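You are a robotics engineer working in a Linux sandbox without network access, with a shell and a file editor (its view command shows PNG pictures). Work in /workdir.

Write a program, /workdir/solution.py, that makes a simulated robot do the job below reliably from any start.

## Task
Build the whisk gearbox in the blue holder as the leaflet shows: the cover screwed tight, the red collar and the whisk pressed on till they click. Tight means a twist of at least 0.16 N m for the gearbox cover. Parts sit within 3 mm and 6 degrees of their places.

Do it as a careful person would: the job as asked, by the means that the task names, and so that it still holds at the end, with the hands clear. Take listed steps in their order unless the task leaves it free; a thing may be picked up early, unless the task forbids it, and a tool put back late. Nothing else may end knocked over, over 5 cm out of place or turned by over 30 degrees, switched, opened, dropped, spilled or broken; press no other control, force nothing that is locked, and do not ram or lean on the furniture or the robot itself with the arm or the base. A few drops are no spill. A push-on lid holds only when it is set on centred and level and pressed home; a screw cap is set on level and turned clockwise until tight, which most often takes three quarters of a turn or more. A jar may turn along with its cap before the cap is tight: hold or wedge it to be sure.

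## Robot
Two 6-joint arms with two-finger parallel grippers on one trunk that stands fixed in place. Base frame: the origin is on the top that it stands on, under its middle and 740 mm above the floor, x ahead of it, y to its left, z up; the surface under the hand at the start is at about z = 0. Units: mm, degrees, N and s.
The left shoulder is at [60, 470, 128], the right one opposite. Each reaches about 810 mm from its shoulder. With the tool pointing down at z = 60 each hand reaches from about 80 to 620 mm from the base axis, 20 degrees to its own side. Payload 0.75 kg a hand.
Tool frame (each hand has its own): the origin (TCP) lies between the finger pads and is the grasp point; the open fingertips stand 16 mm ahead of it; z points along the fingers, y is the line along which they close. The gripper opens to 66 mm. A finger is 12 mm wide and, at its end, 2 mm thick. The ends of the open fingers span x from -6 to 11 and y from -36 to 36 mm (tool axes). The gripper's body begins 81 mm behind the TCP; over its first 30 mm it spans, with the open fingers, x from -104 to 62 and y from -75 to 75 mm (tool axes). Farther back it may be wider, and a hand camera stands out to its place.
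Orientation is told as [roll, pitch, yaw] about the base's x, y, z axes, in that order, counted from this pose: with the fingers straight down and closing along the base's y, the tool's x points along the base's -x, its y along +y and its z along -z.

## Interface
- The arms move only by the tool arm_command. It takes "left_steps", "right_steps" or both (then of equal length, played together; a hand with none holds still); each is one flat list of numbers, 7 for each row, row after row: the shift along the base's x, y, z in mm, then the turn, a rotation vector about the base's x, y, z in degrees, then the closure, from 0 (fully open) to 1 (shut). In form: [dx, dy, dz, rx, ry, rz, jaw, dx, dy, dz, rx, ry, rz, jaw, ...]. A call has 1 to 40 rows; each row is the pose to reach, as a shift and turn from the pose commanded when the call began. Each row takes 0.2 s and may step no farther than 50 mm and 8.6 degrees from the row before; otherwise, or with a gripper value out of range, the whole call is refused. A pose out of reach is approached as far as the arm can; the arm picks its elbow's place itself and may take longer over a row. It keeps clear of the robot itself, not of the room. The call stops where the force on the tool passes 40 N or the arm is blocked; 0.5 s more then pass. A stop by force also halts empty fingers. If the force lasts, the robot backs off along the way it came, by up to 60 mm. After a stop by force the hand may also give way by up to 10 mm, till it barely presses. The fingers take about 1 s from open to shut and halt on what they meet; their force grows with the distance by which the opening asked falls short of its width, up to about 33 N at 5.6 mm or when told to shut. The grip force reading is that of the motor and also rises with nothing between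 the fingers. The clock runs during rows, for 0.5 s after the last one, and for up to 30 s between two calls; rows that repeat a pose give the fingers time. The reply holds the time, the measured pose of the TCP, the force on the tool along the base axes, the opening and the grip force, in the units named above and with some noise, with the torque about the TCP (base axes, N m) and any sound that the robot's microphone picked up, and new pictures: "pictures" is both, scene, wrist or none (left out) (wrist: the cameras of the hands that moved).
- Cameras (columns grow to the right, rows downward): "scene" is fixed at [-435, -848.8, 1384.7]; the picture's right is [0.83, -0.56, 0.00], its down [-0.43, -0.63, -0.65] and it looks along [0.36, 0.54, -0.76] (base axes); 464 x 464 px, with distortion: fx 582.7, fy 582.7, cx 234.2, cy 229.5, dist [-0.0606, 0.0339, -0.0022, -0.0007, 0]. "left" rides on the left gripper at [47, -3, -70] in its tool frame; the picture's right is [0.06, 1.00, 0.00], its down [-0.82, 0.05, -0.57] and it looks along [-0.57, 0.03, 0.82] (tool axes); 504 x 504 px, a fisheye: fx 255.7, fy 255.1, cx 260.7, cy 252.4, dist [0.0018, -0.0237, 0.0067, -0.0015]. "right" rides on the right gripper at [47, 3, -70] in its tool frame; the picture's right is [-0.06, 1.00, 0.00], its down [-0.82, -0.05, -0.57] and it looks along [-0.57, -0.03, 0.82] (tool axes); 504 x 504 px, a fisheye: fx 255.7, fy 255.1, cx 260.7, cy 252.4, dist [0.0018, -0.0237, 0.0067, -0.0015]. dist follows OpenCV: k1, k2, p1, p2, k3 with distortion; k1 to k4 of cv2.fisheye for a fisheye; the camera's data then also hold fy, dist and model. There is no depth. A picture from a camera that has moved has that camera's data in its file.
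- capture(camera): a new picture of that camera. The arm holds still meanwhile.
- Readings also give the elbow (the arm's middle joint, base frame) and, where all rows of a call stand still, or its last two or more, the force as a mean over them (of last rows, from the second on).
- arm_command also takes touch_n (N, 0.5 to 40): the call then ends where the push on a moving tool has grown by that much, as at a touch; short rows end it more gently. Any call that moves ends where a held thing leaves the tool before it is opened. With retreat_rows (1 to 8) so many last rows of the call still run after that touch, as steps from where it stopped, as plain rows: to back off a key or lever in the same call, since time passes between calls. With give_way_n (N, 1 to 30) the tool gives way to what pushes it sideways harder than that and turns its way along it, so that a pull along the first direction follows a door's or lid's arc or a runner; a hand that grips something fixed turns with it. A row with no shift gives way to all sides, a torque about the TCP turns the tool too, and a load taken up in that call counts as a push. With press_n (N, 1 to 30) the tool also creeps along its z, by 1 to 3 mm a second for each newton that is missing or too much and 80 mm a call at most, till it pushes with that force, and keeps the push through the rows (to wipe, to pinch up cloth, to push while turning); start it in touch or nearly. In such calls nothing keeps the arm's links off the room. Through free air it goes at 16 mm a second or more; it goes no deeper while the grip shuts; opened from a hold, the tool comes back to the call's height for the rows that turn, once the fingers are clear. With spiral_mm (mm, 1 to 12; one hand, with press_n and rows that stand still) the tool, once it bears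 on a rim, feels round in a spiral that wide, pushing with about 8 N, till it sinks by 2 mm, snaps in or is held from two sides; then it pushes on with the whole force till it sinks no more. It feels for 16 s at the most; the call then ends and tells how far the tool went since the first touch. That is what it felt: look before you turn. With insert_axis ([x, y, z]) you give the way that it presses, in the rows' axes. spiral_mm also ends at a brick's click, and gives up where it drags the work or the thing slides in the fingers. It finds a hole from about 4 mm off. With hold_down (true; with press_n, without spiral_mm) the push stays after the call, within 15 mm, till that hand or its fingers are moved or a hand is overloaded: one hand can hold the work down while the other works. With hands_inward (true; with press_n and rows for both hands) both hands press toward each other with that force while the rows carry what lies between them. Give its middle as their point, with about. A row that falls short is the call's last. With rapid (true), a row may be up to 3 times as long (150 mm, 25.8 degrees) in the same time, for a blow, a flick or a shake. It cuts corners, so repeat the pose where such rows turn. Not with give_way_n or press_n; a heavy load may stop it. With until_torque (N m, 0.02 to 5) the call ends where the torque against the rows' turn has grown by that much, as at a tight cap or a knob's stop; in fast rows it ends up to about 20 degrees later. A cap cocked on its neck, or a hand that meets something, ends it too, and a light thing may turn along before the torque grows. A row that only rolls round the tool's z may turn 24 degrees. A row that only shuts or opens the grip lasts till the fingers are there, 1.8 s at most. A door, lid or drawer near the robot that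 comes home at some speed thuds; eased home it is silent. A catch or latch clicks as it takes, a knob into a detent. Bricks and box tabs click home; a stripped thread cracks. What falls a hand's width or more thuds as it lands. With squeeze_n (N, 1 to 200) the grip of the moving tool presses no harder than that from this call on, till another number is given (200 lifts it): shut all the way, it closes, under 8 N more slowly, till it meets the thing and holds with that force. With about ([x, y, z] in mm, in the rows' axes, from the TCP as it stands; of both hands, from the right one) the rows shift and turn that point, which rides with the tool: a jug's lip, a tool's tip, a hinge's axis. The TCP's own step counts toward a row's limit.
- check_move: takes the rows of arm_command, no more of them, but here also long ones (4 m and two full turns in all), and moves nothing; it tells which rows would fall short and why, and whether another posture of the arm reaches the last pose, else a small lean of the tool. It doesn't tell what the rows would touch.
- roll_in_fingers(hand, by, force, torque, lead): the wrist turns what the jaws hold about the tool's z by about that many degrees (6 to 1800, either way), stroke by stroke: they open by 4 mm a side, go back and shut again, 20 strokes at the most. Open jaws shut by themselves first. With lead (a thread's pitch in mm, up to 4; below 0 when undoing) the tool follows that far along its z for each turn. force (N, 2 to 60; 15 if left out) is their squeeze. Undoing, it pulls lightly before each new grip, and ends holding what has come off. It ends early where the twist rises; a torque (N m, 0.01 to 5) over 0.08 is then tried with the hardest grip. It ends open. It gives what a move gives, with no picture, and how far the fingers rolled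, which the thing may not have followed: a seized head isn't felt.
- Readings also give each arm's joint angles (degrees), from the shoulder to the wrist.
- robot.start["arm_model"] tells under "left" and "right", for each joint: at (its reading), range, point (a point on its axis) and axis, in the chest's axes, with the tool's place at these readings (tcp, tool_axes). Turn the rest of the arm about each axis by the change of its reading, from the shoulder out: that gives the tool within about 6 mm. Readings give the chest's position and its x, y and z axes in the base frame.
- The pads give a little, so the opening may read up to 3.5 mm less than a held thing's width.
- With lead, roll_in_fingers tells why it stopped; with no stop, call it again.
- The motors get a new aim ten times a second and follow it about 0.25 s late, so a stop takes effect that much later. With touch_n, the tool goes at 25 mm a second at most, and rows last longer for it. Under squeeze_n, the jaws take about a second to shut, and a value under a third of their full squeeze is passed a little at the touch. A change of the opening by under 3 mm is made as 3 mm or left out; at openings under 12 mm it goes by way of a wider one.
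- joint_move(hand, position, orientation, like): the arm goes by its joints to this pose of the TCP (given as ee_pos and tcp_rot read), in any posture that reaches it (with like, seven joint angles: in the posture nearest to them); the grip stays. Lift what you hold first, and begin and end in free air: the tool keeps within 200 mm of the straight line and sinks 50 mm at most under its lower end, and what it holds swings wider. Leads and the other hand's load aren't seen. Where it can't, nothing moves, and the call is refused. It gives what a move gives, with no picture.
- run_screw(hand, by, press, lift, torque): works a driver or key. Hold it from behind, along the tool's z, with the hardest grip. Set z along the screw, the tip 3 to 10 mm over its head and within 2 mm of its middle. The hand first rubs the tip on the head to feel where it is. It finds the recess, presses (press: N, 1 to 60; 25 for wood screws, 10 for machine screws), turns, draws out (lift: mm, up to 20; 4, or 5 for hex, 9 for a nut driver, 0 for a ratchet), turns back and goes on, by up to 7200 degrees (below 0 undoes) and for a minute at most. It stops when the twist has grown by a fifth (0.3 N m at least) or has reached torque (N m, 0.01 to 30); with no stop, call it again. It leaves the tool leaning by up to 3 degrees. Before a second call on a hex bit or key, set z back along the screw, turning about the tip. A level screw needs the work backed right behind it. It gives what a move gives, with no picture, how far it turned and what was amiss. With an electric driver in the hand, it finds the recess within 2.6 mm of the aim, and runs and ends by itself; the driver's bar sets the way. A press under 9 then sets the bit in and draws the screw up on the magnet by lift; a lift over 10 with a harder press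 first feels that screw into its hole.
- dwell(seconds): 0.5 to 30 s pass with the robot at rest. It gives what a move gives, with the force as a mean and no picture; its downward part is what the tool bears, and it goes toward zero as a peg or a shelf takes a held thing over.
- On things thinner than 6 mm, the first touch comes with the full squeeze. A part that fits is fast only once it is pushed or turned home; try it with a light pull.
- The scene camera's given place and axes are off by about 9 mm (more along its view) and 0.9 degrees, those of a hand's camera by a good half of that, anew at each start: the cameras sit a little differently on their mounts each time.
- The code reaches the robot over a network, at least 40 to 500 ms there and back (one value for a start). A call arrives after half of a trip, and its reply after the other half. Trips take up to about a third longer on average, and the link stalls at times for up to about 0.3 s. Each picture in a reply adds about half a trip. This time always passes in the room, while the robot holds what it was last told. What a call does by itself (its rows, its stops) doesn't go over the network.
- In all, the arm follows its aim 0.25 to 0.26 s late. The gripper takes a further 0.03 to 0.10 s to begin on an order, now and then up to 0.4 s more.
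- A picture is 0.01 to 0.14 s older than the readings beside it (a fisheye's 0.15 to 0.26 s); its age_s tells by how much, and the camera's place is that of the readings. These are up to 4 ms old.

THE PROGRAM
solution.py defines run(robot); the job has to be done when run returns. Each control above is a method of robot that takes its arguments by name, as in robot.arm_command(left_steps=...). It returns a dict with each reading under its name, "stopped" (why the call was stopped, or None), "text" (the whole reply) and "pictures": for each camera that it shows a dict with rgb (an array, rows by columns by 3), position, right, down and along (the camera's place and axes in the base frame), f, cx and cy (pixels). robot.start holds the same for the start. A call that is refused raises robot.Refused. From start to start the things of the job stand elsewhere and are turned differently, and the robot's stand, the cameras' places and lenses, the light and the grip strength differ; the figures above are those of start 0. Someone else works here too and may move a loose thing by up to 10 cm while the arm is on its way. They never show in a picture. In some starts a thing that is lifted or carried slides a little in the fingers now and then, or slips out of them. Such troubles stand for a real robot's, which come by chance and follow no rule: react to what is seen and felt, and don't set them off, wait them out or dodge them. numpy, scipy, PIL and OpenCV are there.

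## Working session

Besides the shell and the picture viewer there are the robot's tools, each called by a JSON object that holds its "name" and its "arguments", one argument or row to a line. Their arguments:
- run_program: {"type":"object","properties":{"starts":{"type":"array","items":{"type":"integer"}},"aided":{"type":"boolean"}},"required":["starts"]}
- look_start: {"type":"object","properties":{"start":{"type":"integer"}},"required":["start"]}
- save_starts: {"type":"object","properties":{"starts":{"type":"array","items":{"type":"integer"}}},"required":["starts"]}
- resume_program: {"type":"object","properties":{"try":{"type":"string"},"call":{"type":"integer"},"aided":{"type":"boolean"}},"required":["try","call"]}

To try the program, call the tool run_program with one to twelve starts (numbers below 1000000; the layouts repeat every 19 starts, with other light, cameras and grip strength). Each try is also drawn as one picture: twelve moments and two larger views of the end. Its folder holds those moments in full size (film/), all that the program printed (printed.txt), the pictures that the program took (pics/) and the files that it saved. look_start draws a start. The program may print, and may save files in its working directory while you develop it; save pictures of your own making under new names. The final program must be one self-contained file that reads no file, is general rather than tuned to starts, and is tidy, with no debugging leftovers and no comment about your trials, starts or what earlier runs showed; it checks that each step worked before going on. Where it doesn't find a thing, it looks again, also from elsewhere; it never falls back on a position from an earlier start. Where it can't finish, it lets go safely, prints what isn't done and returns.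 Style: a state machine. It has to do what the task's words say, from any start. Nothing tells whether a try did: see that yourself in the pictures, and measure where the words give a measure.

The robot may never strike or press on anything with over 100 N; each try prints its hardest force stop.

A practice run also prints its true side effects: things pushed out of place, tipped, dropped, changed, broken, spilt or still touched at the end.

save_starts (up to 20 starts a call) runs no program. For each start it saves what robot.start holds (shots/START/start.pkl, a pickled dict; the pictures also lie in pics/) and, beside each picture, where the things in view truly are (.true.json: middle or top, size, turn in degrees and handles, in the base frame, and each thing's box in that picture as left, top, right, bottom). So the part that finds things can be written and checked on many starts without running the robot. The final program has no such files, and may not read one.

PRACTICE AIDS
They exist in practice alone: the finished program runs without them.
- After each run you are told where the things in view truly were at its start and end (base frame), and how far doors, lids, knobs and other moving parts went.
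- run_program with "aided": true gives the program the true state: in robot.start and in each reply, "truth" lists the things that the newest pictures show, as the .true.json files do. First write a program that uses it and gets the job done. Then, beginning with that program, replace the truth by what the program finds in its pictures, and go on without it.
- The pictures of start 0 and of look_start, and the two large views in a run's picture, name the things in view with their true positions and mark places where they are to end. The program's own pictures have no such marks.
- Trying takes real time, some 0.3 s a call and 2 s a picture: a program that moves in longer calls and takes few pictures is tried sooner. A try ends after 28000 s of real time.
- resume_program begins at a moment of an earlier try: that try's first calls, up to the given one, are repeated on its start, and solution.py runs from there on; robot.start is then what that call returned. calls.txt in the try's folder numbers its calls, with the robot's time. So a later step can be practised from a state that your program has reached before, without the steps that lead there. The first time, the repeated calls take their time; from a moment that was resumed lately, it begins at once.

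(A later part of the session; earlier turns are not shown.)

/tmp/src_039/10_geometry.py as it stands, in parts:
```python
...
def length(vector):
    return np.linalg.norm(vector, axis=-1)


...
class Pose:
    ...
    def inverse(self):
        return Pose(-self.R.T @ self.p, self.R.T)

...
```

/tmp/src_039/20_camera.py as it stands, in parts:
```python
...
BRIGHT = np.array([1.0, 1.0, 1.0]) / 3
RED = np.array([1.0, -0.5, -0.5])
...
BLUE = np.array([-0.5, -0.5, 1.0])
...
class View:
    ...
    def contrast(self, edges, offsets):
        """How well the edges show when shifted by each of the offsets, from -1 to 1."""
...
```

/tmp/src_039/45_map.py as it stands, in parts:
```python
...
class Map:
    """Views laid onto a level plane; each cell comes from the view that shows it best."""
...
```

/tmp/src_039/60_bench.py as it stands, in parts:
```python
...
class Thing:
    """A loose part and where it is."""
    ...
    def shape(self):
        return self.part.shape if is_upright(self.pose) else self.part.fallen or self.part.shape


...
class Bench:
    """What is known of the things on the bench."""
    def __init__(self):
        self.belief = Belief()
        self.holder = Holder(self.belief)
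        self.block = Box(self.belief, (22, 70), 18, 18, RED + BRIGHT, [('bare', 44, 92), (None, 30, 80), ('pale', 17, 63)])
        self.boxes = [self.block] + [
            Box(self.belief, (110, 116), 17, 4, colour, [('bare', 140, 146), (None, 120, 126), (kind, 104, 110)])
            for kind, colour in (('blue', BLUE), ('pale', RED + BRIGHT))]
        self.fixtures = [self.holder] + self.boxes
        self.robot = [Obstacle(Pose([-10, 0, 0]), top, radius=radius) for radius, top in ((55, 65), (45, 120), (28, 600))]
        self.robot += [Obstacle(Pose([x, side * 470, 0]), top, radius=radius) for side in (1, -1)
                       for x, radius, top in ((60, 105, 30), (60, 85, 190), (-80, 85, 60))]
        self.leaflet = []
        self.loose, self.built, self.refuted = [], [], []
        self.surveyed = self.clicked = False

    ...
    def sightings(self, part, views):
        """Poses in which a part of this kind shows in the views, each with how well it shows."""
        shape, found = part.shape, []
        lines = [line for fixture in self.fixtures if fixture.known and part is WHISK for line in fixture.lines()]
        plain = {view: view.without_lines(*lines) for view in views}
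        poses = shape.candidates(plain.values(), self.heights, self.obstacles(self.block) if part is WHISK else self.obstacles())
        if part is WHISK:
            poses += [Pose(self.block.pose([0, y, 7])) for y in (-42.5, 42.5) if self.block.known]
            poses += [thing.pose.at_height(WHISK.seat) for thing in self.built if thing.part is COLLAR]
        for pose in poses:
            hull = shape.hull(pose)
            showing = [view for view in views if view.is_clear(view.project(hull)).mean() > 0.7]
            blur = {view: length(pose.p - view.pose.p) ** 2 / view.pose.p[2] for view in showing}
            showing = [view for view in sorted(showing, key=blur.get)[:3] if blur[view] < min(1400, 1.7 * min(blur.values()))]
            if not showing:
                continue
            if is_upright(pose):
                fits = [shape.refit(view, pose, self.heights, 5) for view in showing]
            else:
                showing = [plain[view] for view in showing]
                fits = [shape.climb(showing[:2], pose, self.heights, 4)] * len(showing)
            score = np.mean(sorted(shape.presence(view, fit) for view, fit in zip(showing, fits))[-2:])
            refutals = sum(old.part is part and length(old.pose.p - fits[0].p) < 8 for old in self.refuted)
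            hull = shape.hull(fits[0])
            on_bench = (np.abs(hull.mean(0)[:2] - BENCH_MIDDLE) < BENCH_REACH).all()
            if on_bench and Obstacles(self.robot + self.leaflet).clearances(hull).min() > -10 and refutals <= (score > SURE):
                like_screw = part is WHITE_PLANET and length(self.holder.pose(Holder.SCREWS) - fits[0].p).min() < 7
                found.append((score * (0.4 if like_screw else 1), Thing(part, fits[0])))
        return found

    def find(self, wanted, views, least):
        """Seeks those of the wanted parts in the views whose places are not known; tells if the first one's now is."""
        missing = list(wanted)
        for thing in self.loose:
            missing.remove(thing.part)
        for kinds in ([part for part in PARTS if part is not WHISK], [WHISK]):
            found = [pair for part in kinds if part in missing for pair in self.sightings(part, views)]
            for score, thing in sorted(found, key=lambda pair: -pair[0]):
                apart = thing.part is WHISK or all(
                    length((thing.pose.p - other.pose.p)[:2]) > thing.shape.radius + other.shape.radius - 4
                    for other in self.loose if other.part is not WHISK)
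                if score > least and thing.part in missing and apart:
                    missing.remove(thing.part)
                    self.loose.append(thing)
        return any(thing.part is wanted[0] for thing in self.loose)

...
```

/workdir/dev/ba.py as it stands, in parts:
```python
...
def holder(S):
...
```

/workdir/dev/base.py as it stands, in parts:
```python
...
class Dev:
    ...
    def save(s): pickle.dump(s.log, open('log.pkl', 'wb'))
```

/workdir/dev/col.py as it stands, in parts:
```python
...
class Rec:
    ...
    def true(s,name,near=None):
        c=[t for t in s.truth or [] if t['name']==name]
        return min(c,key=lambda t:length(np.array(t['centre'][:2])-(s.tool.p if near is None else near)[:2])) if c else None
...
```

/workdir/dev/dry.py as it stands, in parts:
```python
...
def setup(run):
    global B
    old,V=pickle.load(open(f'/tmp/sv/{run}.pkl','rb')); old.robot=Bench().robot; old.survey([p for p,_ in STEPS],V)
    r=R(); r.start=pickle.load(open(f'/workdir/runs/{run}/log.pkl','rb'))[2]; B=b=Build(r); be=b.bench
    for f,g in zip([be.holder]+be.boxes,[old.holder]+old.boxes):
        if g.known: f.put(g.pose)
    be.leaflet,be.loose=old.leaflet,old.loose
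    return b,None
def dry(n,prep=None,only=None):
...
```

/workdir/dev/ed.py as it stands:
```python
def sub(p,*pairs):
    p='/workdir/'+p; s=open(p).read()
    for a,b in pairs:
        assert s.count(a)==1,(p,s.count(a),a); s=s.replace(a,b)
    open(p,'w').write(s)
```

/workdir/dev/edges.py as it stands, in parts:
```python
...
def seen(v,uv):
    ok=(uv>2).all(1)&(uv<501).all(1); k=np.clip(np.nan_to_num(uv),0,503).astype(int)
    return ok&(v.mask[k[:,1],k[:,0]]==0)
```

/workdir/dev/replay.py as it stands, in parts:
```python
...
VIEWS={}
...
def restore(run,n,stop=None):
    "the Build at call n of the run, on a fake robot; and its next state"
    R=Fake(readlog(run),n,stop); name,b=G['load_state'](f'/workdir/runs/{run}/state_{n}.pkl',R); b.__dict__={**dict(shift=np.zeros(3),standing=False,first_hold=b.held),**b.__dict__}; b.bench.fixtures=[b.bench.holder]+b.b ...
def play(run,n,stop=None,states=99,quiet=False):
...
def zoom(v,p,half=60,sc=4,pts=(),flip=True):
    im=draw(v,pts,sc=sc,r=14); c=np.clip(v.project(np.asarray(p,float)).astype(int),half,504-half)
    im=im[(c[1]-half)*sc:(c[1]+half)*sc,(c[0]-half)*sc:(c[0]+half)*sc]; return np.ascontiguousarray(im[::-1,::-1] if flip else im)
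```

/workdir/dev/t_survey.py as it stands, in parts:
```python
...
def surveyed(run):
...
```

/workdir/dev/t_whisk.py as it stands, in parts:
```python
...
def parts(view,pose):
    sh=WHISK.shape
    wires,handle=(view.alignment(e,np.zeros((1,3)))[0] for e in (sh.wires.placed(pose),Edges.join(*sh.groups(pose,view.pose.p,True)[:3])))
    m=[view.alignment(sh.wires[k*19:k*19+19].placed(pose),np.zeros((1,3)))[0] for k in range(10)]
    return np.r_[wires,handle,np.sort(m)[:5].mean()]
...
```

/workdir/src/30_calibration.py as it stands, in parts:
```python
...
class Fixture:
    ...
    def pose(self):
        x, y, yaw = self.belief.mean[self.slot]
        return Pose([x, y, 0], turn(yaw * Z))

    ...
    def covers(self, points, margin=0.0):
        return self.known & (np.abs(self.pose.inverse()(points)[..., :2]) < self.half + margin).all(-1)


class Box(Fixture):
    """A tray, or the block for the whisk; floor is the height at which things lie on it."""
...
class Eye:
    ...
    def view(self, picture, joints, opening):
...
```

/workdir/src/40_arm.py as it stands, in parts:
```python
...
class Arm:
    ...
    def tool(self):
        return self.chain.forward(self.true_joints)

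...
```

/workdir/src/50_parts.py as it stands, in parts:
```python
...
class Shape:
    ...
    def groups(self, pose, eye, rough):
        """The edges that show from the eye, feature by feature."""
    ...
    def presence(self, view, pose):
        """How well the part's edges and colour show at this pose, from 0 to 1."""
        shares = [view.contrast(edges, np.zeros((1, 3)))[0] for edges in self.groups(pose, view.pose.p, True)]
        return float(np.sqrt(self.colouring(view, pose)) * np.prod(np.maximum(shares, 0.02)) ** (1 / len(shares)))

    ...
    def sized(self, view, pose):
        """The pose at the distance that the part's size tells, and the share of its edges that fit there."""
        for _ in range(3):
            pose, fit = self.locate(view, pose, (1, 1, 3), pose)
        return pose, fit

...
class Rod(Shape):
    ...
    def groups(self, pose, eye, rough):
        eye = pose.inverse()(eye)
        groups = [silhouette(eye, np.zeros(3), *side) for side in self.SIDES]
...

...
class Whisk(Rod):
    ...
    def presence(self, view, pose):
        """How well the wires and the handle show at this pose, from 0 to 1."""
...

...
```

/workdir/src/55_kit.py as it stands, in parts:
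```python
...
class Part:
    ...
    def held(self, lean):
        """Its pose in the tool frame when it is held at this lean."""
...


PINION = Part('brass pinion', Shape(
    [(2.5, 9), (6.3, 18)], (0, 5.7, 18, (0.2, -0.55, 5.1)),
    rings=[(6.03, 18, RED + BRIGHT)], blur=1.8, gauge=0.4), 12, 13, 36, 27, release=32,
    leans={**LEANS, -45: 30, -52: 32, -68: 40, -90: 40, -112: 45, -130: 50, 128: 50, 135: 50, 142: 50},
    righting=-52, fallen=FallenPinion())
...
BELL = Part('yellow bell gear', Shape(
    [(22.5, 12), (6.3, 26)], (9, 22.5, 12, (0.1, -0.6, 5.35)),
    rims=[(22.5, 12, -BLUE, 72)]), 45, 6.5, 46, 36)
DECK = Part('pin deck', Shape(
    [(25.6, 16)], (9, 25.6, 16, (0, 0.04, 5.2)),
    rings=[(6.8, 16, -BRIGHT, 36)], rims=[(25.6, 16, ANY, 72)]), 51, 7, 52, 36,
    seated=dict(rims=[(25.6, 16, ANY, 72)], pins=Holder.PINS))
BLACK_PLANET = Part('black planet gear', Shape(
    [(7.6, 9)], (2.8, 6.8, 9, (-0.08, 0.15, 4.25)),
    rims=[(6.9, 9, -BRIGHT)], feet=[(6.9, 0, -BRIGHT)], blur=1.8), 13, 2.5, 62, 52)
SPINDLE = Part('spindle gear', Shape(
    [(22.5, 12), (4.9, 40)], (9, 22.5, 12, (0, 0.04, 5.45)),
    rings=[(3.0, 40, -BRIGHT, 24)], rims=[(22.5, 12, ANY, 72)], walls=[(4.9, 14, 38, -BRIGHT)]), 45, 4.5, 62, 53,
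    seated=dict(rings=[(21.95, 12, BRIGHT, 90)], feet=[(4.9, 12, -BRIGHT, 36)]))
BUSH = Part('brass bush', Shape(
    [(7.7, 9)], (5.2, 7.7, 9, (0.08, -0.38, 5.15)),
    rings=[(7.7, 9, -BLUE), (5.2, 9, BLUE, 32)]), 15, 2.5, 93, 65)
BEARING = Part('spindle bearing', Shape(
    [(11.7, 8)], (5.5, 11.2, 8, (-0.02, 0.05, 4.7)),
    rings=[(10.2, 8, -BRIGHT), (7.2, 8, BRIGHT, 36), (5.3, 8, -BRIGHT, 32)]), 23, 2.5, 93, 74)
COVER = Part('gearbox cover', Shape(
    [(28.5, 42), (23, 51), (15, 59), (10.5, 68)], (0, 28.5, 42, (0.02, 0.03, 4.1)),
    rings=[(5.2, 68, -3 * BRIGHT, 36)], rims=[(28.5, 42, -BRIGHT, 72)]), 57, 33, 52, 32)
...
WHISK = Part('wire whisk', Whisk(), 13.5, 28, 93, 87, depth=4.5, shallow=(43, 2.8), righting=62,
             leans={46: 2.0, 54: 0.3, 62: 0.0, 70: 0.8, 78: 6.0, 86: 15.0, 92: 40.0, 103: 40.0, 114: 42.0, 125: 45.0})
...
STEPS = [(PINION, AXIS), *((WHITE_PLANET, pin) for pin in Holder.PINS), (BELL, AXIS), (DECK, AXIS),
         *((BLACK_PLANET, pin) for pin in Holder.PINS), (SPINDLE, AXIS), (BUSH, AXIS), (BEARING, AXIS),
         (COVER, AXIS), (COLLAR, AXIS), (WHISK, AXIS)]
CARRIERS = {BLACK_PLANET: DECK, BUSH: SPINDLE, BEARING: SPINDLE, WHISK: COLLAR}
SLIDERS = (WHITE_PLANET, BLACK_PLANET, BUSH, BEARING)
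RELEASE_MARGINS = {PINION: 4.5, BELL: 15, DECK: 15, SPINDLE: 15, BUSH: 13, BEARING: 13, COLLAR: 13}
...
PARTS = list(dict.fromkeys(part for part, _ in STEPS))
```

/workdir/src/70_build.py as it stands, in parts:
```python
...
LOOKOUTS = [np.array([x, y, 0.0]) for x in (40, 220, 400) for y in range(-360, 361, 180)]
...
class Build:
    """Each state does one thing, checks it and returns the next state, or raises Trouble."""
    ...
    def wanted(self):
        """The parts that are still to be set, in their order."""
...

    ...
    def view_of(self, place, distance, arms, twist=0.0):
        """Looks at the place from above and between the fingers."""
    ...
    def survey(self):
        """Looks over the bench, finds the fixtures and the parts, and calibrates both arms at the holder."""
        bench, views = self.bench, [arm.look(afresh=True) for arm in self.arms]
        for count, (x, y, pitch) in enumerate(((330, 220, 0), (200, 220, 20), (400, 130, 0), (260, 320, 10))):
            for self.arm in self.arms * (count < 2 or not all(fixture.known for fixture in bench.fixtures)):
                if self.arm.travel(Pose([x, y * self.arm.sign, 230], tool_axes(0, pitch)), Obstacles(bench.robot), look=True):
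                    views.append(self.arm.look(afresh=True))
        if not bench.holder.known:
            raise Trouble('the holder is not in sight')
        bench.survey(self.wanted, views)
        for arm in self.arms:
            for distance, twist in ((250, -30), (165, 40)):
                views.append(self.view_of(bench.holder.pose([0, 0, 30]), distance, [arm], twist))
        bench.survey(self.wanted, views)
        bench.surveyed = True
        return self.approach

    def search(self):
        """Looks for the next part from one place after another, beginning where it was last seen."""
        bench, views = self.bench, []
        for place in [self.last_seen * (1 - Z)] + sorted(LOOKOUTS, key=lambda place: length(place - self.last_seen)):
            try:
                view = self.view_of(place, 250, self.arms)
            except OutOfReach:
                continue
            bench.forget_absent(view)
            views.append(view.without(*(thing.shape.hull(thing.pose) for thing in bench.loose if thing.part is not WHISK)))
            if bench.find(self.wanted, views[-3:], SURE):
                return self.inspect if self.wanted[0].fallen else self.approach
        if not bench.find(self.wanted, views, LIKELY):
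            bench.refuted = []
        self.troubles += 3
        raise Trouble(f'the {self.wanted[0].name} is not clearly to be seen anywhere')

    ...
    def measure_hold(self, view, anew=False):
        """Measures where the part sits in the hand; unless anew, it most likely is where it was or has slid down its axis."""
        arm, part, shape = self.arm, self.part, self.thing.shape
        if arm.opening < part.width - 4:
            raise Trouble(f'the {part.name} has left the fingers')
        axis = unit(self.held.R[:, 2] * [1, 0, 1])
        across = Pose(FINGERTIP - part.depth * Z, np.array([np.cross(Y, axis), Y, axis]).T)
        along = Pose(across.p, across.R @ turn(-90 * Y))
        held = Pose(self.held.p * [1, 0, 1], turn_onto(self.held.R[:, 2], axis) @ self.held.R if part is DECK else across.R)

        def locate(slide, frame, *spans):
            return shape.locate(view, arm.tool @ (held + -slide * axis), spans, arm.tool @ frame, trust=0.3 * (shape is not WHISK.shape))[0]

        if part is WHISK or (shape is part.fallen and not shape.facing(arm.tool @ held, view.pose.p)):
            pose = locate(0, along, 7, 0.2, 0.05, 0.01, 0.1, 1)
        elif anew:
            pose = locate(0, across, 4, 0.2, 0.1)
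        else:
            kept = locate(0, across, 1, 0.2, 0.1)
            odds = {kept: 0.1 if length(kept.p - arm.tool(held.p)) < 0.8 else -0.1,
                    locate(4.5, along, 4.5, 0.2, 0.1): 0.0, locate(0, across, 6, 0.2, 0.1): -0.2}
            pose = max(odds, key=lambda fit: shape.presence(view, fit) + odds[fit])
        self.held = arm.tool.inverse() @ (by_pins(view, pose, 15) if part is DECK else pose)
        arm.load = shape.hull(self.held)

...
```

```bash
cd /workdir; head -1 runs/040_start150/out.txt; grep -n "search  " runs/040_start150/out.txt | head -3; cat dev/show.py dev/t_survey.py; cat > /tmp/t10.py <<'E'
import sys; sys.path.insert(0,'/workdir/dev')
from replay import *
from PIL import Image
ims=[]
_m=Build.measure_hold
def spy(self,view,anew=False):
    before=self.held; _m(self,view,anew); sh=self.thing.shape; a=self.arm
    new,old=a.tool@self.held,a.tool@before
    print(self.robot.n,anew,before.p,self.held.p,'presence',round(sh.presence(view,old),2),round(sh.presence(view,new),2),[round(float(view.contrast(e,np.zeros((1,3)))[0]),2) for e in sh.groups(new,view.pose.p,True)],'sized',a.tool.inverse()(sh.sized(view,new)[0].p),sh.sized(view,new)[1])
    ims.append(zoom(view,new(12*Z),45,4,np.vstack([e.points for e in sh.groups(new,view.pose.p,True)]),False))
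Build.measure_hold=spy
for a in sys.argv[1:]:
    run,n0,n1=a.split(':')
    b,state=restore(run,int(n0))
    try:
        while b.robot.n<int(n1): state=state()
    except (Done,Trouble) as e: print('x',e)
if len(sys.argv)==2:
  for n in sorted(VIEWS)[-3:]: ims.append(zoom(VIEWS[n],b.bench.holder.pose(40*Z),45,4,(),False))
while len(ims)%4: ims.append(ims[0]*0)
Image.fromarray(np.vstack([np.hstack(ims[i:i+4]) for i in range(0,len(ims),4)])).save('/workdir/v/a.png')
E
python /tmp/t10.py 040_start143:24:42
```

```text
  20 t  68.5 survey     [('brass p', [-8, 229, 0]), ('nose co', [332, 276, 4]), ('white p', [207, 279, 4]), ('gearbox', [247, -153, 4]), ('white p', [208, 342, 4]), ('black p', [270, 276, 4]), ('yellow ', [152, -51, 4]), ('white p', [209, 408, 4]), ('black p', [151, -150, 4]), ('black p', [270, 341, 4]), ('spindle', [246, -53, 4]), ('wire wh', [339, 130, 3])]
49: 175 t 475.4 search     [('nose co', [332, 276, 4]), ('gearbox', [247, -153, 4]), ('black p', [270, 276, 4]), ('black p', [270, 341, 4]), ('spindle', [246, -53, 4]), ('wire wh', [339, 130, 3]), ('spindle', [333, 343, 4]), ('brass b', [335, 408, 4]), ('black p', [-57, 81, 0]), ('pin dec', [254, 136, 18])]
54: 186 t 506.6 search     [('nose co', [332, 276, 4]), ('gearbox', [247, -153, 4]), ('black p', [270, 276, 4]), ('black p', [270, 341, 4]), ('spindle', [246, -53, 4]), ('wire wh', [339, 130, 3]), ('spindle', [333, 343, 4]), ('brass b', [335, 408, 4]), ('black p', [-57, 81, 0]), ('pin dec', [114, -196, 4])]
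59: 193 t 527.2 search     [('nose co', [332, 276, 4]), ('gearbox', [247, -153, 4]), ('black p', [270, 276, 4]), ('black p', [270, 341, 4]), ('spindle', [246, -53, 4]), ('wire wh', [339, 130, 3]), ('spindle', [333, 343, 4]), ('brass b', [335, 408, 4]), ('black p', [-57, 81, 0]), ('pin dec', [152, -152, 4])]
"show.py RUN n1 n2 ... : the wrist pictures of these calls side by side (upside down), with truth of a named thing"
import sys; sys.path.insert(0,'/workdir/dev')
from load import *
from PIL import Image
L=readlog(sys.argv[1]); ims=[]
for n in map(int,sys.argv[2:]):
    for h,p in (L[n][2].get('pictures') or {}).items():
        im=np.ascontiguousarray(p['rgb'][20:440,60:460]); cv2.putText(im,f'{n} {h}',(5,15),0,.5,(255,255,0)); ims.append(im)
while len(ims)>4 and len(ims)%4: ims.append(ims[0]*0)
Image.fromarray(np.vstack([np.hstack(ims[i:i+4]) for i in range(0,len(ims),4)])).save('/workdir/v/a.png')
"t_survey.py RUN... : replays the survey's looks; keeps (bench, views) in /tmp/sv/RUN.pkl"
from replay import *
import re
os.makedirs('/tmp/sv',exist_ok=True)
def surveyed(run):
    path=f'/tmp/sv/{run}.pkl'
    if not os.path.exists(path):
        L=readlog(run); n=min(int(re.findall(r'state_(\d+)',f)[0]) for f in glob.glob(f'/workdir/runs/{run}/state_*.pkl'))
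        b=Build(Fake(L)); views=[a.look(afresh=True) for a in b.arms]
        for name,k,o in L[1:n+1]:
            for a in b.arms:
                if name=='arm_command' and a.side+'_steps' in k:
                    a.read(o)
                    if a.picture: views.append(a.look(afresh=True))
        for v in views: v.eye.place(v)
        pickle.dump((b.bench,views),open(path,'wb'))
    return pickle.load(open(path,'rb'))
if __name__=='__main__':
  for run in sys.argv[1:]:
    be,V=surveyed(run); be.robot=Bench().robot; be.survey([p for p,_ in STEPS],V); be.loose=[t for t in be.loose if t.part is not WHISK]
    print(run,len(V),len(be.loose),[(round(float(s),2),t.pose([0,0,69.5]).round().tolist(),int(heading(t.pose.R[:,2]))) for s,t in sorted(be.sightings(WHISK,V),key=lambda p:-p[0])[:4]])
27 True [12.3  0.1 26.7] [11.5  0.  27.3] presence 0.13 0.02 [0.02] sized [13.   0.6 24.7] 0.4375
30 False [11.5  0.  27.3] [12.3  0.  26.8] presence 0.22 0.18 [0.27] sized [10.2  1.1 30.3] 0.625
31 False [12.3  0.  26.8] [16.3  0.  31.9] presence 0.11 0.08 [0.14] sized [15.  -0.5 34.4] 0.29411764705882354
36 True [16.3  0.  31.9] [16.7 -0.  31.6] presence 0.09 0.08 [0.13] sized [15.4  3.6 31.4] 0.391304347826087
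37 False [16.7 -0.  31.6] [19.  -0.  34.6] presence 0.01 0.26 [0.48] sized [18.1  1.9 35. ] 0.16666666666666666
x the brass pinion is not in its place
```

View /workdir/v/a.png

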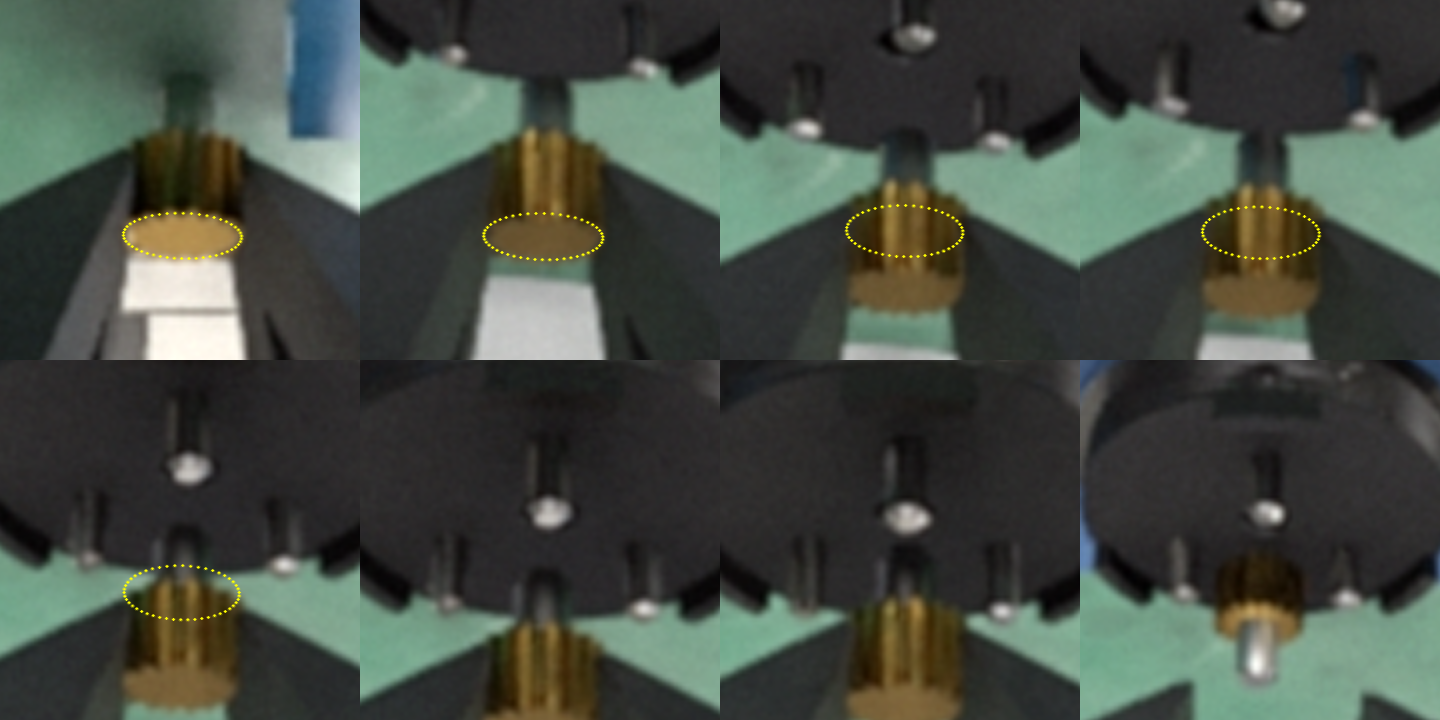

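```bash
cd /workdir; export OMP_NUM_THREADS=1 OPENBLAS_NUM_THREADS=1; cat > /tmp/t11.py <<'E'
import sys; sys.path.insert(0,'/workdir/dev')
from t_survey import *
from PIL import Image
for run in sys.argv[1:]:
    be,V=surveyed(run); be.robot=Bench().robot
    for part in (DECK,BLACK_PLANET,BUSH,BEARING,SPINDLE):
        print(run,part.name,[(round(float(s),2),t.pose.p.round().astype(int).tolist()) for s,t in sorted(be.sightings(part,V),key=lambda p:-p[0])[:6]])
    Image.fromarray(np.ascontiguousarray(Map(V,12,1.0).rgb[::-1,::-1].clip(0,255).astype(np.uint8))).save('/workdir/v/b.png')
E
python /tmp/t11.py 040_start150 > /tmp/t11.out 2>&1 &
for s in 137 140 141 142 146; do echo == $s; grep -B7 -A1 "TROUBLE" runs/040_start$s/out.txt | cut -c1-190; done; wait; cat /tmp/t11.out
```

```text
== 137
     cpu 51
  22 t  97.5 approach   wire whisk   r op 30.9 F[ -6.8 -10.7  -1.2] lean24 at[228.9 -51.8  27.8] lying18 presence0.41 
  23 t 100.4 close_in   wire whisk   r op 30.9 F[-0.1 -0.1  3.5] lean23 at[213.7 -57.5  27.4] lying16 presence0.42 
  25 t 104.9 grasp      wire whisk   r op 12.5 F[ 5.6 10.  -0.3] lean23 held[30.2  0.  20.1] INDIRECT  
  31 t 120.7 put_down   wire whisk   r op 27.6 F[ 1.3  3.1 -4.9] lean11 at[320.  -99.2   4.5] lying90  
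  33 t 130.4 approach   brass pinion r op 30.6 F[1.  0.1 3. ] lean12 at[219.9 -55.9  -1.8] presence0.76 
  34 t 132.7 close_in   brass pinion r op 30.6 F[-0.2 -0.5  3.6] lean12 at[220.3 -55.9  -2.8] presence0.79 
36 TROUBLE in grasp something is in the way of the hand
  38 t 140.1 back_off   brass pinion r op 30.6 F[ 0.2  1.2 -5.1]  
--
 239 t 626.1 approach   spindle gear r op 63.2 F[-2.9 -5.1  0.5] lean12 at[ 259.8 -228.4    3.9] presence0.81 
 240 t 629.3 close_in   spindle gear r op 63.2 F[-0.7  1.6  3. ] lean12 at[ 259.9 -228.4    3.8] presence0.60 
 242 t 633.2 grasp      spindle gear r op 43.9 F[2.2 2.4 5.2] lean12 held[ 2.5  0.1 19.4]  
 244 t 640.0 carry      spindle gear r op 43.9 F[0.6 1.2 3. ] lean11 miss[-0.4 -0.3 14.8] held[ 2.5  0.1 19.4] tilt1.0  
 246 t 644.0 aim        spindle gear r op 43.9 F[-0.4  1.8  3. ] miss[ 0.2 -0.4  1.8] held[ 1.6  0.  19.2] tilt0.1  
 248 t 648.3 land       spindle gear r op 43.9 F[ 0.1  0.1 10.5] miss[ 0.5  0.3 -9.5] held[ 1.6  0.  19.2] tilt0.2  
 251 t 655.3 release    spindle gear r op 60.1 F[ 1.2  1.7 -5.8] spin[ 0.7 -0.4  0.1]fit0.93 showing0.92 
255 TROUBLE in approach the brass bush is not where it was seen presence0.00 NO
 256 t 667.2 back_off   brass bush   l op 32.8 F[ 0.6 -0.7  3.3]  
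== 140
 170 t 387.0 approach   spindle gear r op 63.0 F[ 0.3 -0.6  3.7] lean0 at[ 294.  -233.4    4. ] presence0.67 
 171 t 389.8 close_in   spindle gear r op 63.0 F[1.4 0.4 4.2] lean0 at[ 293.5 -233.7    4.1] presence0.66 
 174 t 394.1 grasp      spindle gear r op 44.1 F[-0.5  0.2  5. ] lean0 held[ 4.6 -0.  20.1]  
 176 t 399.0 carry      spindle gear r op 43.4 F[0.6 1.9 3.2] lean0 miss[-0.9  0.4 14.3] held[ 4.6 -0.  20.1] tilt0.2  
 181 t 405.3 aim        spindle gear r op 43.4 F[ -5.7 -13.6  -1.8] miss[0.5 0.4 0.5] held[ 4.8  0.1 26. ] tilt0.2  
 182 t 407.5 land       spindle gear r op 43.4 F[ 2.   7.  13.1] miss[ 1.2  2.3 -4.8] held[ 4.8  0.1 26. ] tilt0.5  
 183 t 409.6 lift_again spindle gear r op 43.4 F[-0.2  1.4 -5.6] miss[-0.1 -0.2 14.6] held[ 4.8  0.1 26. ] tilt0.1  
183 TROUBLE in aim the spindle gear has tilted in the fingers
 184 t 411.0 back_off   spindle gear r op 43.4 F[ 1.2  0.9 -5.3]  
--
 314 t 756.5 grasp      wire whisk   l op 12.4 F[ 1.2 -1.7  5.7] lean21 held[46.4  0.4 10.7]  
 316 t 764.7 carry      wire whisk   l op 12.4 F[-1.1  1.1  2. ] lean92 miss[-0.8 -1.4 14.8] held[46.4  0.4 10.7] tilt0.8  
 319 t 768.7 aim        wire whisk   l op 12.4 F[ 2.7 -2.3  0.5] miss[-0.6 -0.4  3.6] held[46.4 -0.1 10.7] tilt0.2 nose[ 0.4 -0.6 -0.3]fit0.92 nose[ 0.3 -0.5  0.1]fit0.49 
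 320 t 771.1 land       wire whisk   l op 12.4 F[ 2.3 -0.4  7.2] miss[-0.8 -0.3 -4.1] held[46.4 -0.1 10.7] tilt0.7  
 321 t 773.5 push_in    wire whisk   l op 12.4 F[-1.5  1.   7.7] miss[ 0.1 -1.  -6.1] held[46.3 -0.1 10.7] tilt0.6  
 324 t 778.8 release    wire whisk   l op 22.3 F[-8.8  5.9  2.8]  
 327 t 791.7 reach_top  wire whisk   l op 12.4 F[  5.2 -13.7   7.1] lean12 crown[-5.2 -3.8  0. ] 
337 TROUBLE in press the wire whisk does not click
 338 t 817.4 back_off   wire whisk   l op 11.5 F[-4.2 11.4 -7.1]  
== 141
 180 t 421.8 approach   spindle gear r op 62.4 F[-5.3 -3.1  0.8] lean1 at[ 361.2 -300.3    3.9] presence0.74 
 181 t 424.7 close_in   spindle gear r op 62.4 F[1.9 0.5 3.8] lean0 at[ 360.9 -300.5    3.9] presence0.69 
 183 t 428.2 grasp      spindle gear r op 44.0 F[0.8 0.8 9. ] lean0 held[ 4.1  0.  20.5]  
 185 t 433.3 carry      spindle gear r op 44.0 F[0.2 1.  3.8] lean0 miss[ 0.  -0.8 15.8] held[ 4.1  0.  20.5] tilt0.4  
 187 t 436.9 aim        spindle gear r op 44.0 F[1.2 1.5 3.9] miss[ 0.1 -0.8  3.2] held[ 3.3 -0.  20.4] tilt0.1  
 189 t 441.0 land       spindle gear r op 44.0 F[ 0.2  1.4 10.9] miss[-0.4  1.  -9.3] held[ 3.3 -0.  20.4] tilt0.0  
 192 t 447.7 release    spindle gear r op 60.0 F[ 0.   0.  -5.2] spin[0.1 1.1 0. ]fit0.96 showing0.98 
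196 TROUBLE in approach the brass bush is not where it was seen presence0.04 NO
 197 t 458.2 back_off   brass bush   l op 32.6 F[ 1.2 -0.4  2.7]  
== 142
  20 t  67.4 survey     [('yellow ', [146, -164, 4]), ('nose co', [350, 196, 4]), ('gearbox', [199, -294, 4]), ('white p', [231, 230, 4]), ('white p', [248, 293, 4]), ('white p', [266, 356, 
     cpu 49
24 TROUBLE in approach the brass pinion is not where it was seen presence0.01 NO
  25 t  96.9 back_off   brass pinion l op 30.0 F[ 1.6 -1.1  3.1]  
--
  31 t 118.7 approach   brass pinion l op 22.7 F[ 1.9 -0.4  4.4] lean38 at[203.4  75.9   5.7] lying42 presence0.87 
  32 t 120.7 close_in   brass pinion l op 22.7 F[-1.  -0.2  2.3] lean38 at[202.7  76.    5.5] lying42 presence0.85 
  34 t 124.1 grasp      brass pinion l op 10.1 F[-0.4  0.5  2.5] lean38 held[-6.3  0.1 23.5]  
  36 t 132.4 carry      brass pinion l op 10.1 F[-3.6  5.5  1.5] lean52 miss[-0.5 -1.3 14.6] held[-6.3  0.1 23.5] tilt1.0  
  41 t 138.7 aim        brass pinion l op 10.1 F[ 10.  -12.1  -0.9] miss[ 0.1 -0.3  3.3] held[-6.1 -0.  23.7] tilt0.2  
  42 t 140.5 land       brass pinion l op 10.1 F[ 1.9 -2.6 13.6] miss[ 0.4 -1.1 -1.6] held[-6.1 -0.  23.7] tilt0.8  
  43 t 142.4 lift_again brass pinion l op 10.1 F[-2.5  1.8 -3.8] miss[ 0.1 -0.7 12.3] held[-6.1 -0.  23.7] tilt0.4  
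43 TROUBLE in aim the brass pinion has tilted in the fingers
  44 t 143.8 back_off   brass pinion l op 10.1 F[-1.4  0.5 -3.8]  
--
 170 t 402.5 approach   black planet l op 30.7 F[ 0.4 -1.6  4. ] lean12 at[314.4 275.9   4.1] presence0.88 
 171 t 404.6 close_in   black planet l op 30.7 F[-4.5  2.9  2. ] lean12 at[314.5 276.    4.2] presence0.86 
 173 t 408.0 grasp      black planet l op 12.4 F[0.  0.7 6.9] lean12 held[ 3.9  0.  19.7]  
 175 t 413.2 carry      black planet l op 12.4 F[ 0.7 -1.8  3.8] lean12 miss[-0.2  1.3 13.7] held[ 3.9  0.  19.7] tilt0.2  
 178 t 417.3 aim        black planet l op 12.4 F[ 2.9 -6.3 -0.7] miss[ 0.3 -0.4  4.5] held[ 3.7 -0.  19.8] tilt0.1 pin [-0.1 -1.3  0. ]fit0.81 pin [ 0.1 -1.4 -0. ]fit0.94 
 179 t 420.0 land       black planet l op 11.8 F[ 0.   1.6 12.5] miss[ 1.3 -3.1 -2.3] held[ 3.7 -0.  19.8] tilt0.8  
 180 t 422.2 lift_again black planet l op 11.8 F[ 0.4 -1.  -6.3] miss[-0.2 -1.  14. ] held[ 3.7 -0.  19.8] tilt0.4  
180 TROUBLE in aim the black planet gear has tilted in the fingers pin [ 0.2 -1.7  0. ]fit0.62
 181 t 423.6 back_off   black planet l op 11.8 F[ 0.9 -1.4 -4.9]  
== 146
 239 t 593.4 approach   gearbox cove r op 66.0 F[0.8 0.5 4.1] lean0 at[ 273.1 -275.1    3.9] presence0.91 
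 240 t 596.6 close_in   gearbox cove r op 66.0 F[2.  1.6 3.4] lean0 at[ 273.3 -275.2    3.8] presence0.81 
 242 t 600.3 grasp      gearbox cove r op 56.4 F[1.7 1.2 7.2] lean0 held[ 4.1 -0.  48.6]  
 244 t 606.9 carry      gearbox cove r op 56.4 F[1.3 2.1 3.1] lean0 miss[-1.9  1.4 15.4] held[ 4.1 -0.  48.6] tilt0.3  
 249 t 614.8 aim        gearbox cove r op 56.4 F[ 7.6 15.5  1.2] miss[0.3 0.6 4.2] held[ 4.2 -0.1 48.6] tilt0.2  
 250 t 617.7 land       gearbox cove r op 56.4 F[ 1.5  5.1 17.3] miss[ 0.3  2.6 -1. ] held[ 4.2 -0.1 48.6] tilt0.9  
 251 t 620.0 lift_again gearbox cove r op 56.4 F[-1.  -3.  -1.9] miss[-1.3 -0.7  9.2] held[ 4.2 -0.1 48.6] tilt0.3  
251 TROUBLE in aim the gearbox cover has tilted in the fingers
 252 t 621.7 back_off   gearbox cove r op 56.4 F[-1.5 -2.9 -2.4]  
--
 310 t 841.1 close_in   nose collar  l op 46.9 F[ 0.3 -1.2  2.7] lean0 at[266.1 195.2   3.8] presence0.92 
 313 t 845.9 grasp      nose collar  l op 28.7 F[-0.2  0.5  3.9] lean0 held[ 4.2  0.  17.7]  
 315 t 851.5 carry      nose collar  l op 28.7 F[ 0.  -1.5  3.5] lean0 miss[-1.4  0.  14.5] held[ 4.2  0.  17.7] tilt0.3  
 316 t 853.7 aim        nose collar  l op 28.7 F[ 1.6 -1.9  4.4] miss[-0.4 -0.2  5.1] held[ 4.2  0.1 17.6] tilt0.2  
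 317 t 856.9 land       nose collar  l op 28.4 F[-0.1 -1.1 14.1] miss[ 1.6 -1.4 -2.7] held[ 4.2  0.1 17.6] tilt0.8  
 320 t 862.8 release    nose collar  l op 42.2 F[ 0.3  0.  -4.4] nose[ 1.3 -0.4  0.1]fit0.75 showing0.78 
 322 t 868.6 reach_top  nose collar  l op 17.5 F[ 0.9 -2.   2.5] lean1  
329 TROUBLE in press the nose collar does not click
 330 t 887.4 back_off   nose collar  l op 17.5 F[-3.6  8.4 -2.3]  
040_start150 pin deck [(0.69, [152, -153, 4]), (0.56, [245, -57, 4]), (0.24, [253, 172, 18]), (0.08, [269, -10, 4]), (0.06, [282, -191, 4]), (0.06, [457, 180, 0])]
040_start150 black planet gear [(0.93, [270, 276, 4]), (0.81, [151, -150, 4]), (0.77, [270, 341, 4]), (0.76, [271, 406, 4]), (0.46, [514, 193, 0]), (0.42, [269, -148, 4])]
040_start150 brass bush [(0.11, [333, 405, 4]), (0.09, [-9, 226, 0]), (0.09, [-10, 233, 0]), (0.07, [210, 405, 4]), (0.06, [207, 278, 4]), (0.06, [209, 341, 4])]
040_start150 spindle bearing [(0.2, [332, 341, 4]), (0.2, [457, 200, 0]), (0.2, [509, 195, 0]), (0.16, [460, 272, 0]), (0.16, [465, 294, 0]), (0.13, [241, -130, 4])]
040_start150 spindle gear [(0.67, [246, -53, 4]), (0.33, [256, 174, 18]), (0.1, [285, -188, 4]), (0.09, [260, 67, 18]), (0.08, [261, 101, 18]), (0.06, [266, 153, 18])]
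```

View /workdir/v/b.png

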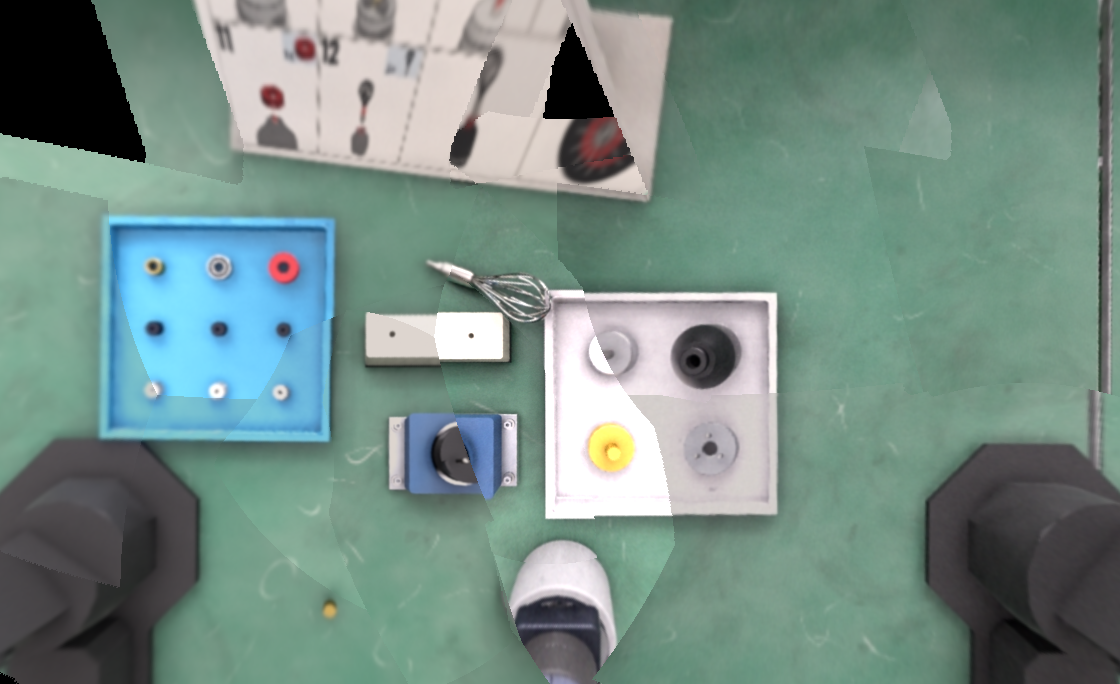

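```bash
cd /workdir; export OMP_NUM_THREADS=1 OPENBLAS_NUM_THREADS=1; cat > /tmp/e3.py <<'E'
import sys; sys.path.insert(0,'/workdir/dev')
from ed import sub
sub('src/70_build.py',
('''            kept = locate(0, across, 1, 0.2, 0.1)
            odds = {kept: 0.1 if length(kept.p - arm.tool(held.p)) < 0.8 else -0.1,
                    locate(4.5, along, 4.5, 0.2, 0.1): 0.0, locate(0, across, 6, 0.2, 0.1): -0.2}
            pose = max(odds, key=lambda fit: shape.presence(view, fit) + odds[fit])
''','''            kept, slid, askew = locate(0, across, 1, 0.2, 0.1), locate(4.5, along, 4.5, 0.2, 0.1), locate(0, across, 6, 0.2, 0.1)
            unmoved = length(kept.p - arm.tool(held.p)) < 0.8
            odds = {kept: max(0.35, shape.presence(view, kept) + (0.1 if unmoved else -0.1)),
                    slid: shape.presence(view, slid), askew: shape.presence(view, askew) - 0.2}
            pose = max(odds, key=odds.get)
'''),
('''        bench.survey(self.wanted, views)
        bench.surveyed = True
''','''        for tray in bench.trays:
            with contextlib.suppress(OutOfReach):
                views += [self.view_of(tray.pose.p, 250, self.arms)] if tray.known else []
        bench.survey(self.wanted, views)
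        bench.surveyed = True
'''),
('''beginning where it was last seen."""
        bench, views = self.bench, []
        for place in [self.last_seen * (1 - Z)] + sorted(LOOKOUTS, key=lambda place: length(place - self.last_seen)):
''','''beginning where it was last seen and in the trays."""
        bench, views = self.bench, []
        trays = [tray.pose.p for tray in bench.trays if tray.known and self.wanted[0] not in STRAYS]
        for place in [self.last_seen * (1 - Z)] + trays + sorted(LOOKOUTS, key=lambda place: length(place - self.last_seen)):
'''))
sub('src/55_kit.py',("SLIDERS =","STRAYS = (PINION, WHISK)\nSLIDERS ="))
sub('src/60_bench.py',
('''        self.boxes = [self.block] + [
            Box(self.belief, (110, 116), 17, 4, colour, [('bare', 140, 146), (None, 120, 126), (kind, 104, 110)])
            for kind, colour in (('blue', BLUE), ('pale', RED + BRIGHT))]
''','''        self.trays = [Box(self.belief, (110, 116), 17, 4, colour, [('bare', 140, 146), (None, 120, 126), (kind, 104, 110)])
                      for kind, colour in (('blue', BLUE), ('pale', RED + BRIGHT))]
        self.boxes = [self.block] + self.trays
'''),
('''                found.append((score * (0.4 if like_screw else 1), Thing(part, fits[0])))
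''','''                astray = part not in STRAYS and not any(tray.covers(fits[0].p) for tray in self.trays)
                found.append((score * (0.4 if like_screw else 0.65 if astray else 1), Thing(part, fits[0])))
'''),
('''        """Seeks those of the wanted parts in the views whose places are not known; tells if the first one's now is."""
''','''        """Seeks those of the wanted parts in the views whose places are not known; tells if the first one's now is.

        Large parts come first, since their holes and hubs look like small parts.
        """
'''),
("for kinds in ([part for part in PARTS if part is not WHISK], [WHISK]):",
 "for kinds in (LARGE, [part for part in PARTS if part not in (*LARGE, WHISK)], [WHISK]):"))
sub('src/55_kit.py',("STRAYS =","LARGE = (BELL, DECK, SPINDLE, COVER)\nSTRAYS ="))
sub('dev/replay.py',("b.bench.fixtures=[","b.bench.trays=b.bench.boxes[1:]; b.bench.fixtures=["))
sub('dev/t_survey.py',("    return pickle.load(open(path,'rb'))","    be,V=pickle.load(open(path,'rb')); be.trays=be.boxes[1:]; return be,V"))
sub('dev/dry.py',("old.robot=Bench().robot;","old.robot=Bench().robot; old.trays=old.boxes[1:];"))
E
python /tmp/e3.py
cat > /tmp/t12.py <<'E'
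import sys; sys.path.insert(0,'/workdir/dev')
from t_survey import *
import re
for run in sys.argv[1:]:
    be,V=surveyed(run); be.robot=Bench().robot; be.survey([p for p,_ in STEPS if p is not WHISK],V)
    n=int(run.split('start')[1]); T=[]
    for f in sorted(glob.glob(f'/workdir/shots/{n % 19}/pics/*.true.json')): T+=json.load(open(f))['things']
    bad=[(t.part.name,t.pose.p.round().tolist()) for t in be.loose if not any(u['name']==t.part.name and length(np.array(u['centre'][:2])-t.pose.p[:2])<18 for u in T)]
    miss=[p for p,_ in STEPS[:-1]]
    for t in be.loose: miss.remove(t.part)
    print(run,'trays',[t.known for t in be.trays],'false',bad,'missing',[p.name for p in miss],flush=True)
E
(python /tmp/t12.py 040_start150 040_start137 040_start141 037_start111 037_start100 037_start103 > /tmp/t12.out 2>&1 &)
python /tmp/t10.py 040_start143:24:33 040_start140:171:186 040_start142:32:45 039_start116:53:60; for s in 137 141; do grep -B1 -A4 "bush is not" runs/040_start$s/out.txt | cut -c1-330; head -1 runs/040_start$s/out.txt; done; cat /tmp/t12.out
```

```text
27 True [12.3  0.1 26.7] [11.5  0.  27.3] presence 0.13 0.02 [0.02] sized [13.   0.6 24.7] 0.4375
30 False [11.5  0.  27.3] [12.3  0.  26.8] presence 0.22 0.18 [0.27] sized [10.2  1.1 30.3] 0.625
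31 False [12.3  0.  26.8] [10.7 -0.  27.9] presence 0.11 0.16 [0.23] sized [10.9  0.1 26.9] 0.5882352941176471
174 True [ 4.5  0.4 20.2] [ 4.6 -0.  20.1] presence 0.55 0.67 [0.81, 0.65, 0.99] sized [ 5.   0.1 19.4] 0.7142857142857143
176 False [ 4.6 -0.  20.1] [ 4.7  0.  26. ] presence 0.14 0.89 [0.91, 0.95, 0.99] sized [ 5.   0.1 25.5] 0.6666666666666666
177 False [ 4.7  0.  26. ] [ 4.8  0.1 26. ] presence 0.89 0.9 [0.93, 0.96, 1.0] sized [ 5.   0.1 25.6] 0.6944444444444444
183 True [ 4.8  0.1 26. ] [ 1.1 -0.  26. ] presence 0.13 0.22 [0.29, 0.06, 0.96] sized [ 1.3 -0.  23.7] 0.4782608695652174
x the spindle gear has tilted in the fingers
34 True [-6.3 -0.1 23.5] [-6.3  0.1 23.5] presence 0.71 0.74 [0.78, 0.75] sized [-7.2  0.1 25.1] 0.8636363636363636
36 False [-6.3  0.1 23.5] [-6.  -0.  23.8] presence 0.31 0.29 [0.1, 0.99] sized [-6.8  0.  26. ] 0.5
37 False [-6.  -0.  23.8] [-6.1 -0.  23.7] presence 0.48 0.42 [0.22, 0.89] sized [-6.5 -0.  24.5] 0.5454545454545454
43 True [-6.1 -0.  23.7] [-4.3  0.  26. ] presence 0.33 0.42 [0.87, 0.2] sized [-11.1   0.3  37.5] 0.9259259259259259
x the brass pinion has tilted in the fingers
56 True [ 5.5 -0.1 19.8] [ 5.2  0.  19.9] presence 0.73 0.73 [1.0, 0.77] sized [ 3.7  0.1 22.6] 1.0
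58 False [ 5.2  0.  19.9] [ 5.8  0.  22.5] presence 0.1 0.5 [1.0, 0.49] sized [ 3.   0.3 28. ] 1.0
59 False [ 5.8  0.  22.5] [ 5.7  0.  22.5] presence 0.49 0.49 [1.0, 0.48] sized [ 3.9  0.2 26.2] 1.0
 251 t 655.3 release    spindle gear r op 60.1 F[ 1.2  1.7 -5.8] spin[ 0.7 -0.4  0.1]fit0.93 showing0.92 
255 TROUBLE in approach the brass bush is not where it was seen presence0.00 NO
 256 t 667.2 back_off   brass bush   l op 32.8 F[ 0.6 -0.7  3.3]  
 256 t 667.2 approach   brass bush   l op 32.8 F[ 0.6 -0.7  3.3] lean12 at[320.8 281.5   4. ]  
 258 t 670.2 search     [('gearbox', [238, -323, 4]), ('spindle', [312, 217, 4]), ('nose co', [302, 153, 4]), ('wire wh', [320, -99, 5]), ('brass b', [281, 312, 4])]
 260 t 679.8 approach   brass bush   l op 32.8 F[ 0.4 -0.4  3.1] lean11 at[281.9 312.3   4.1] presence0.95 
  20 t  72.2 survey     [('gearbox', [238, -323, 4]), ('white p', [180, 172, 4]), ('white p', [188, 236, 4]), ('white p', [199, 301, 4]), ('black p', [259, 291, 4]), ('black p', [240, 162, 4]), ('black p', [250, 226, 4]), ('spindle', [312, 217, 4]), ('yellow ', [163, -211, 4]), ('nose co', [302, 153, 4]), ('spindle', [257, -226, 4]), ('brass p', [217, -57, 0]), ('pin dec', [144, -309, 4]), ('brass b', [321, 282, 4]), ('wire wh', [214, -58, 28])]
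 192 t 447.7 release    spindle gear r op 60.0 F[ 0.   0.  -5.2] spin[0.1 1.1 0. ]fit0.96 showing0.98 
196 TROUBLE in approach the brass bush is not where it was seen presence0.04 NO
 197 t 458.2 back_off   brass bush   l op 32.6 F[ 1.2 -0.4  2.7]  
 197 t 458.2 approach   brass bush   l op 32.6 F[ 1.2 -0.4  2.7] lean24 at[341.8 235.7   4. ]  
 199 t 461.9 search     [('nose co', [335, 106, 4]), ('gearbox', [375, -397, 4]), ('spindle', [339, 171, 4]), ('wire wh', [4, -269, 5]), ('brass b', [343, 237, 4])]
 201 t 470.4 approach   brass bush   l op 32.6 F[ 1.7 -1.   2.8] lean24 at[342.7 236.6   4. ] presence0.10 
  20 t  66.7 survey     [('white p', [218, 242, 4]), ('white p', [215, 177, 4]), ('white p', [211, 112, 4]), ('nose co', [335, 106, 4]), ('black p', [273, 109, 4]), ('yellow ', [264, -316, 4]), ('brass p', [122, -84, 0]), ('black p', [277, 174, 4]), ('gearbox', [375, -397, 4]), ('black p', [280, 239, 4]), ('spindle', [357, -299, 4]), ('pin dec', [282, -415, 4]), ('spindle', [339, 171, 4]), ('wire wh', [4, -269, 5]), ('brass b', [342, 236, 4])]
```

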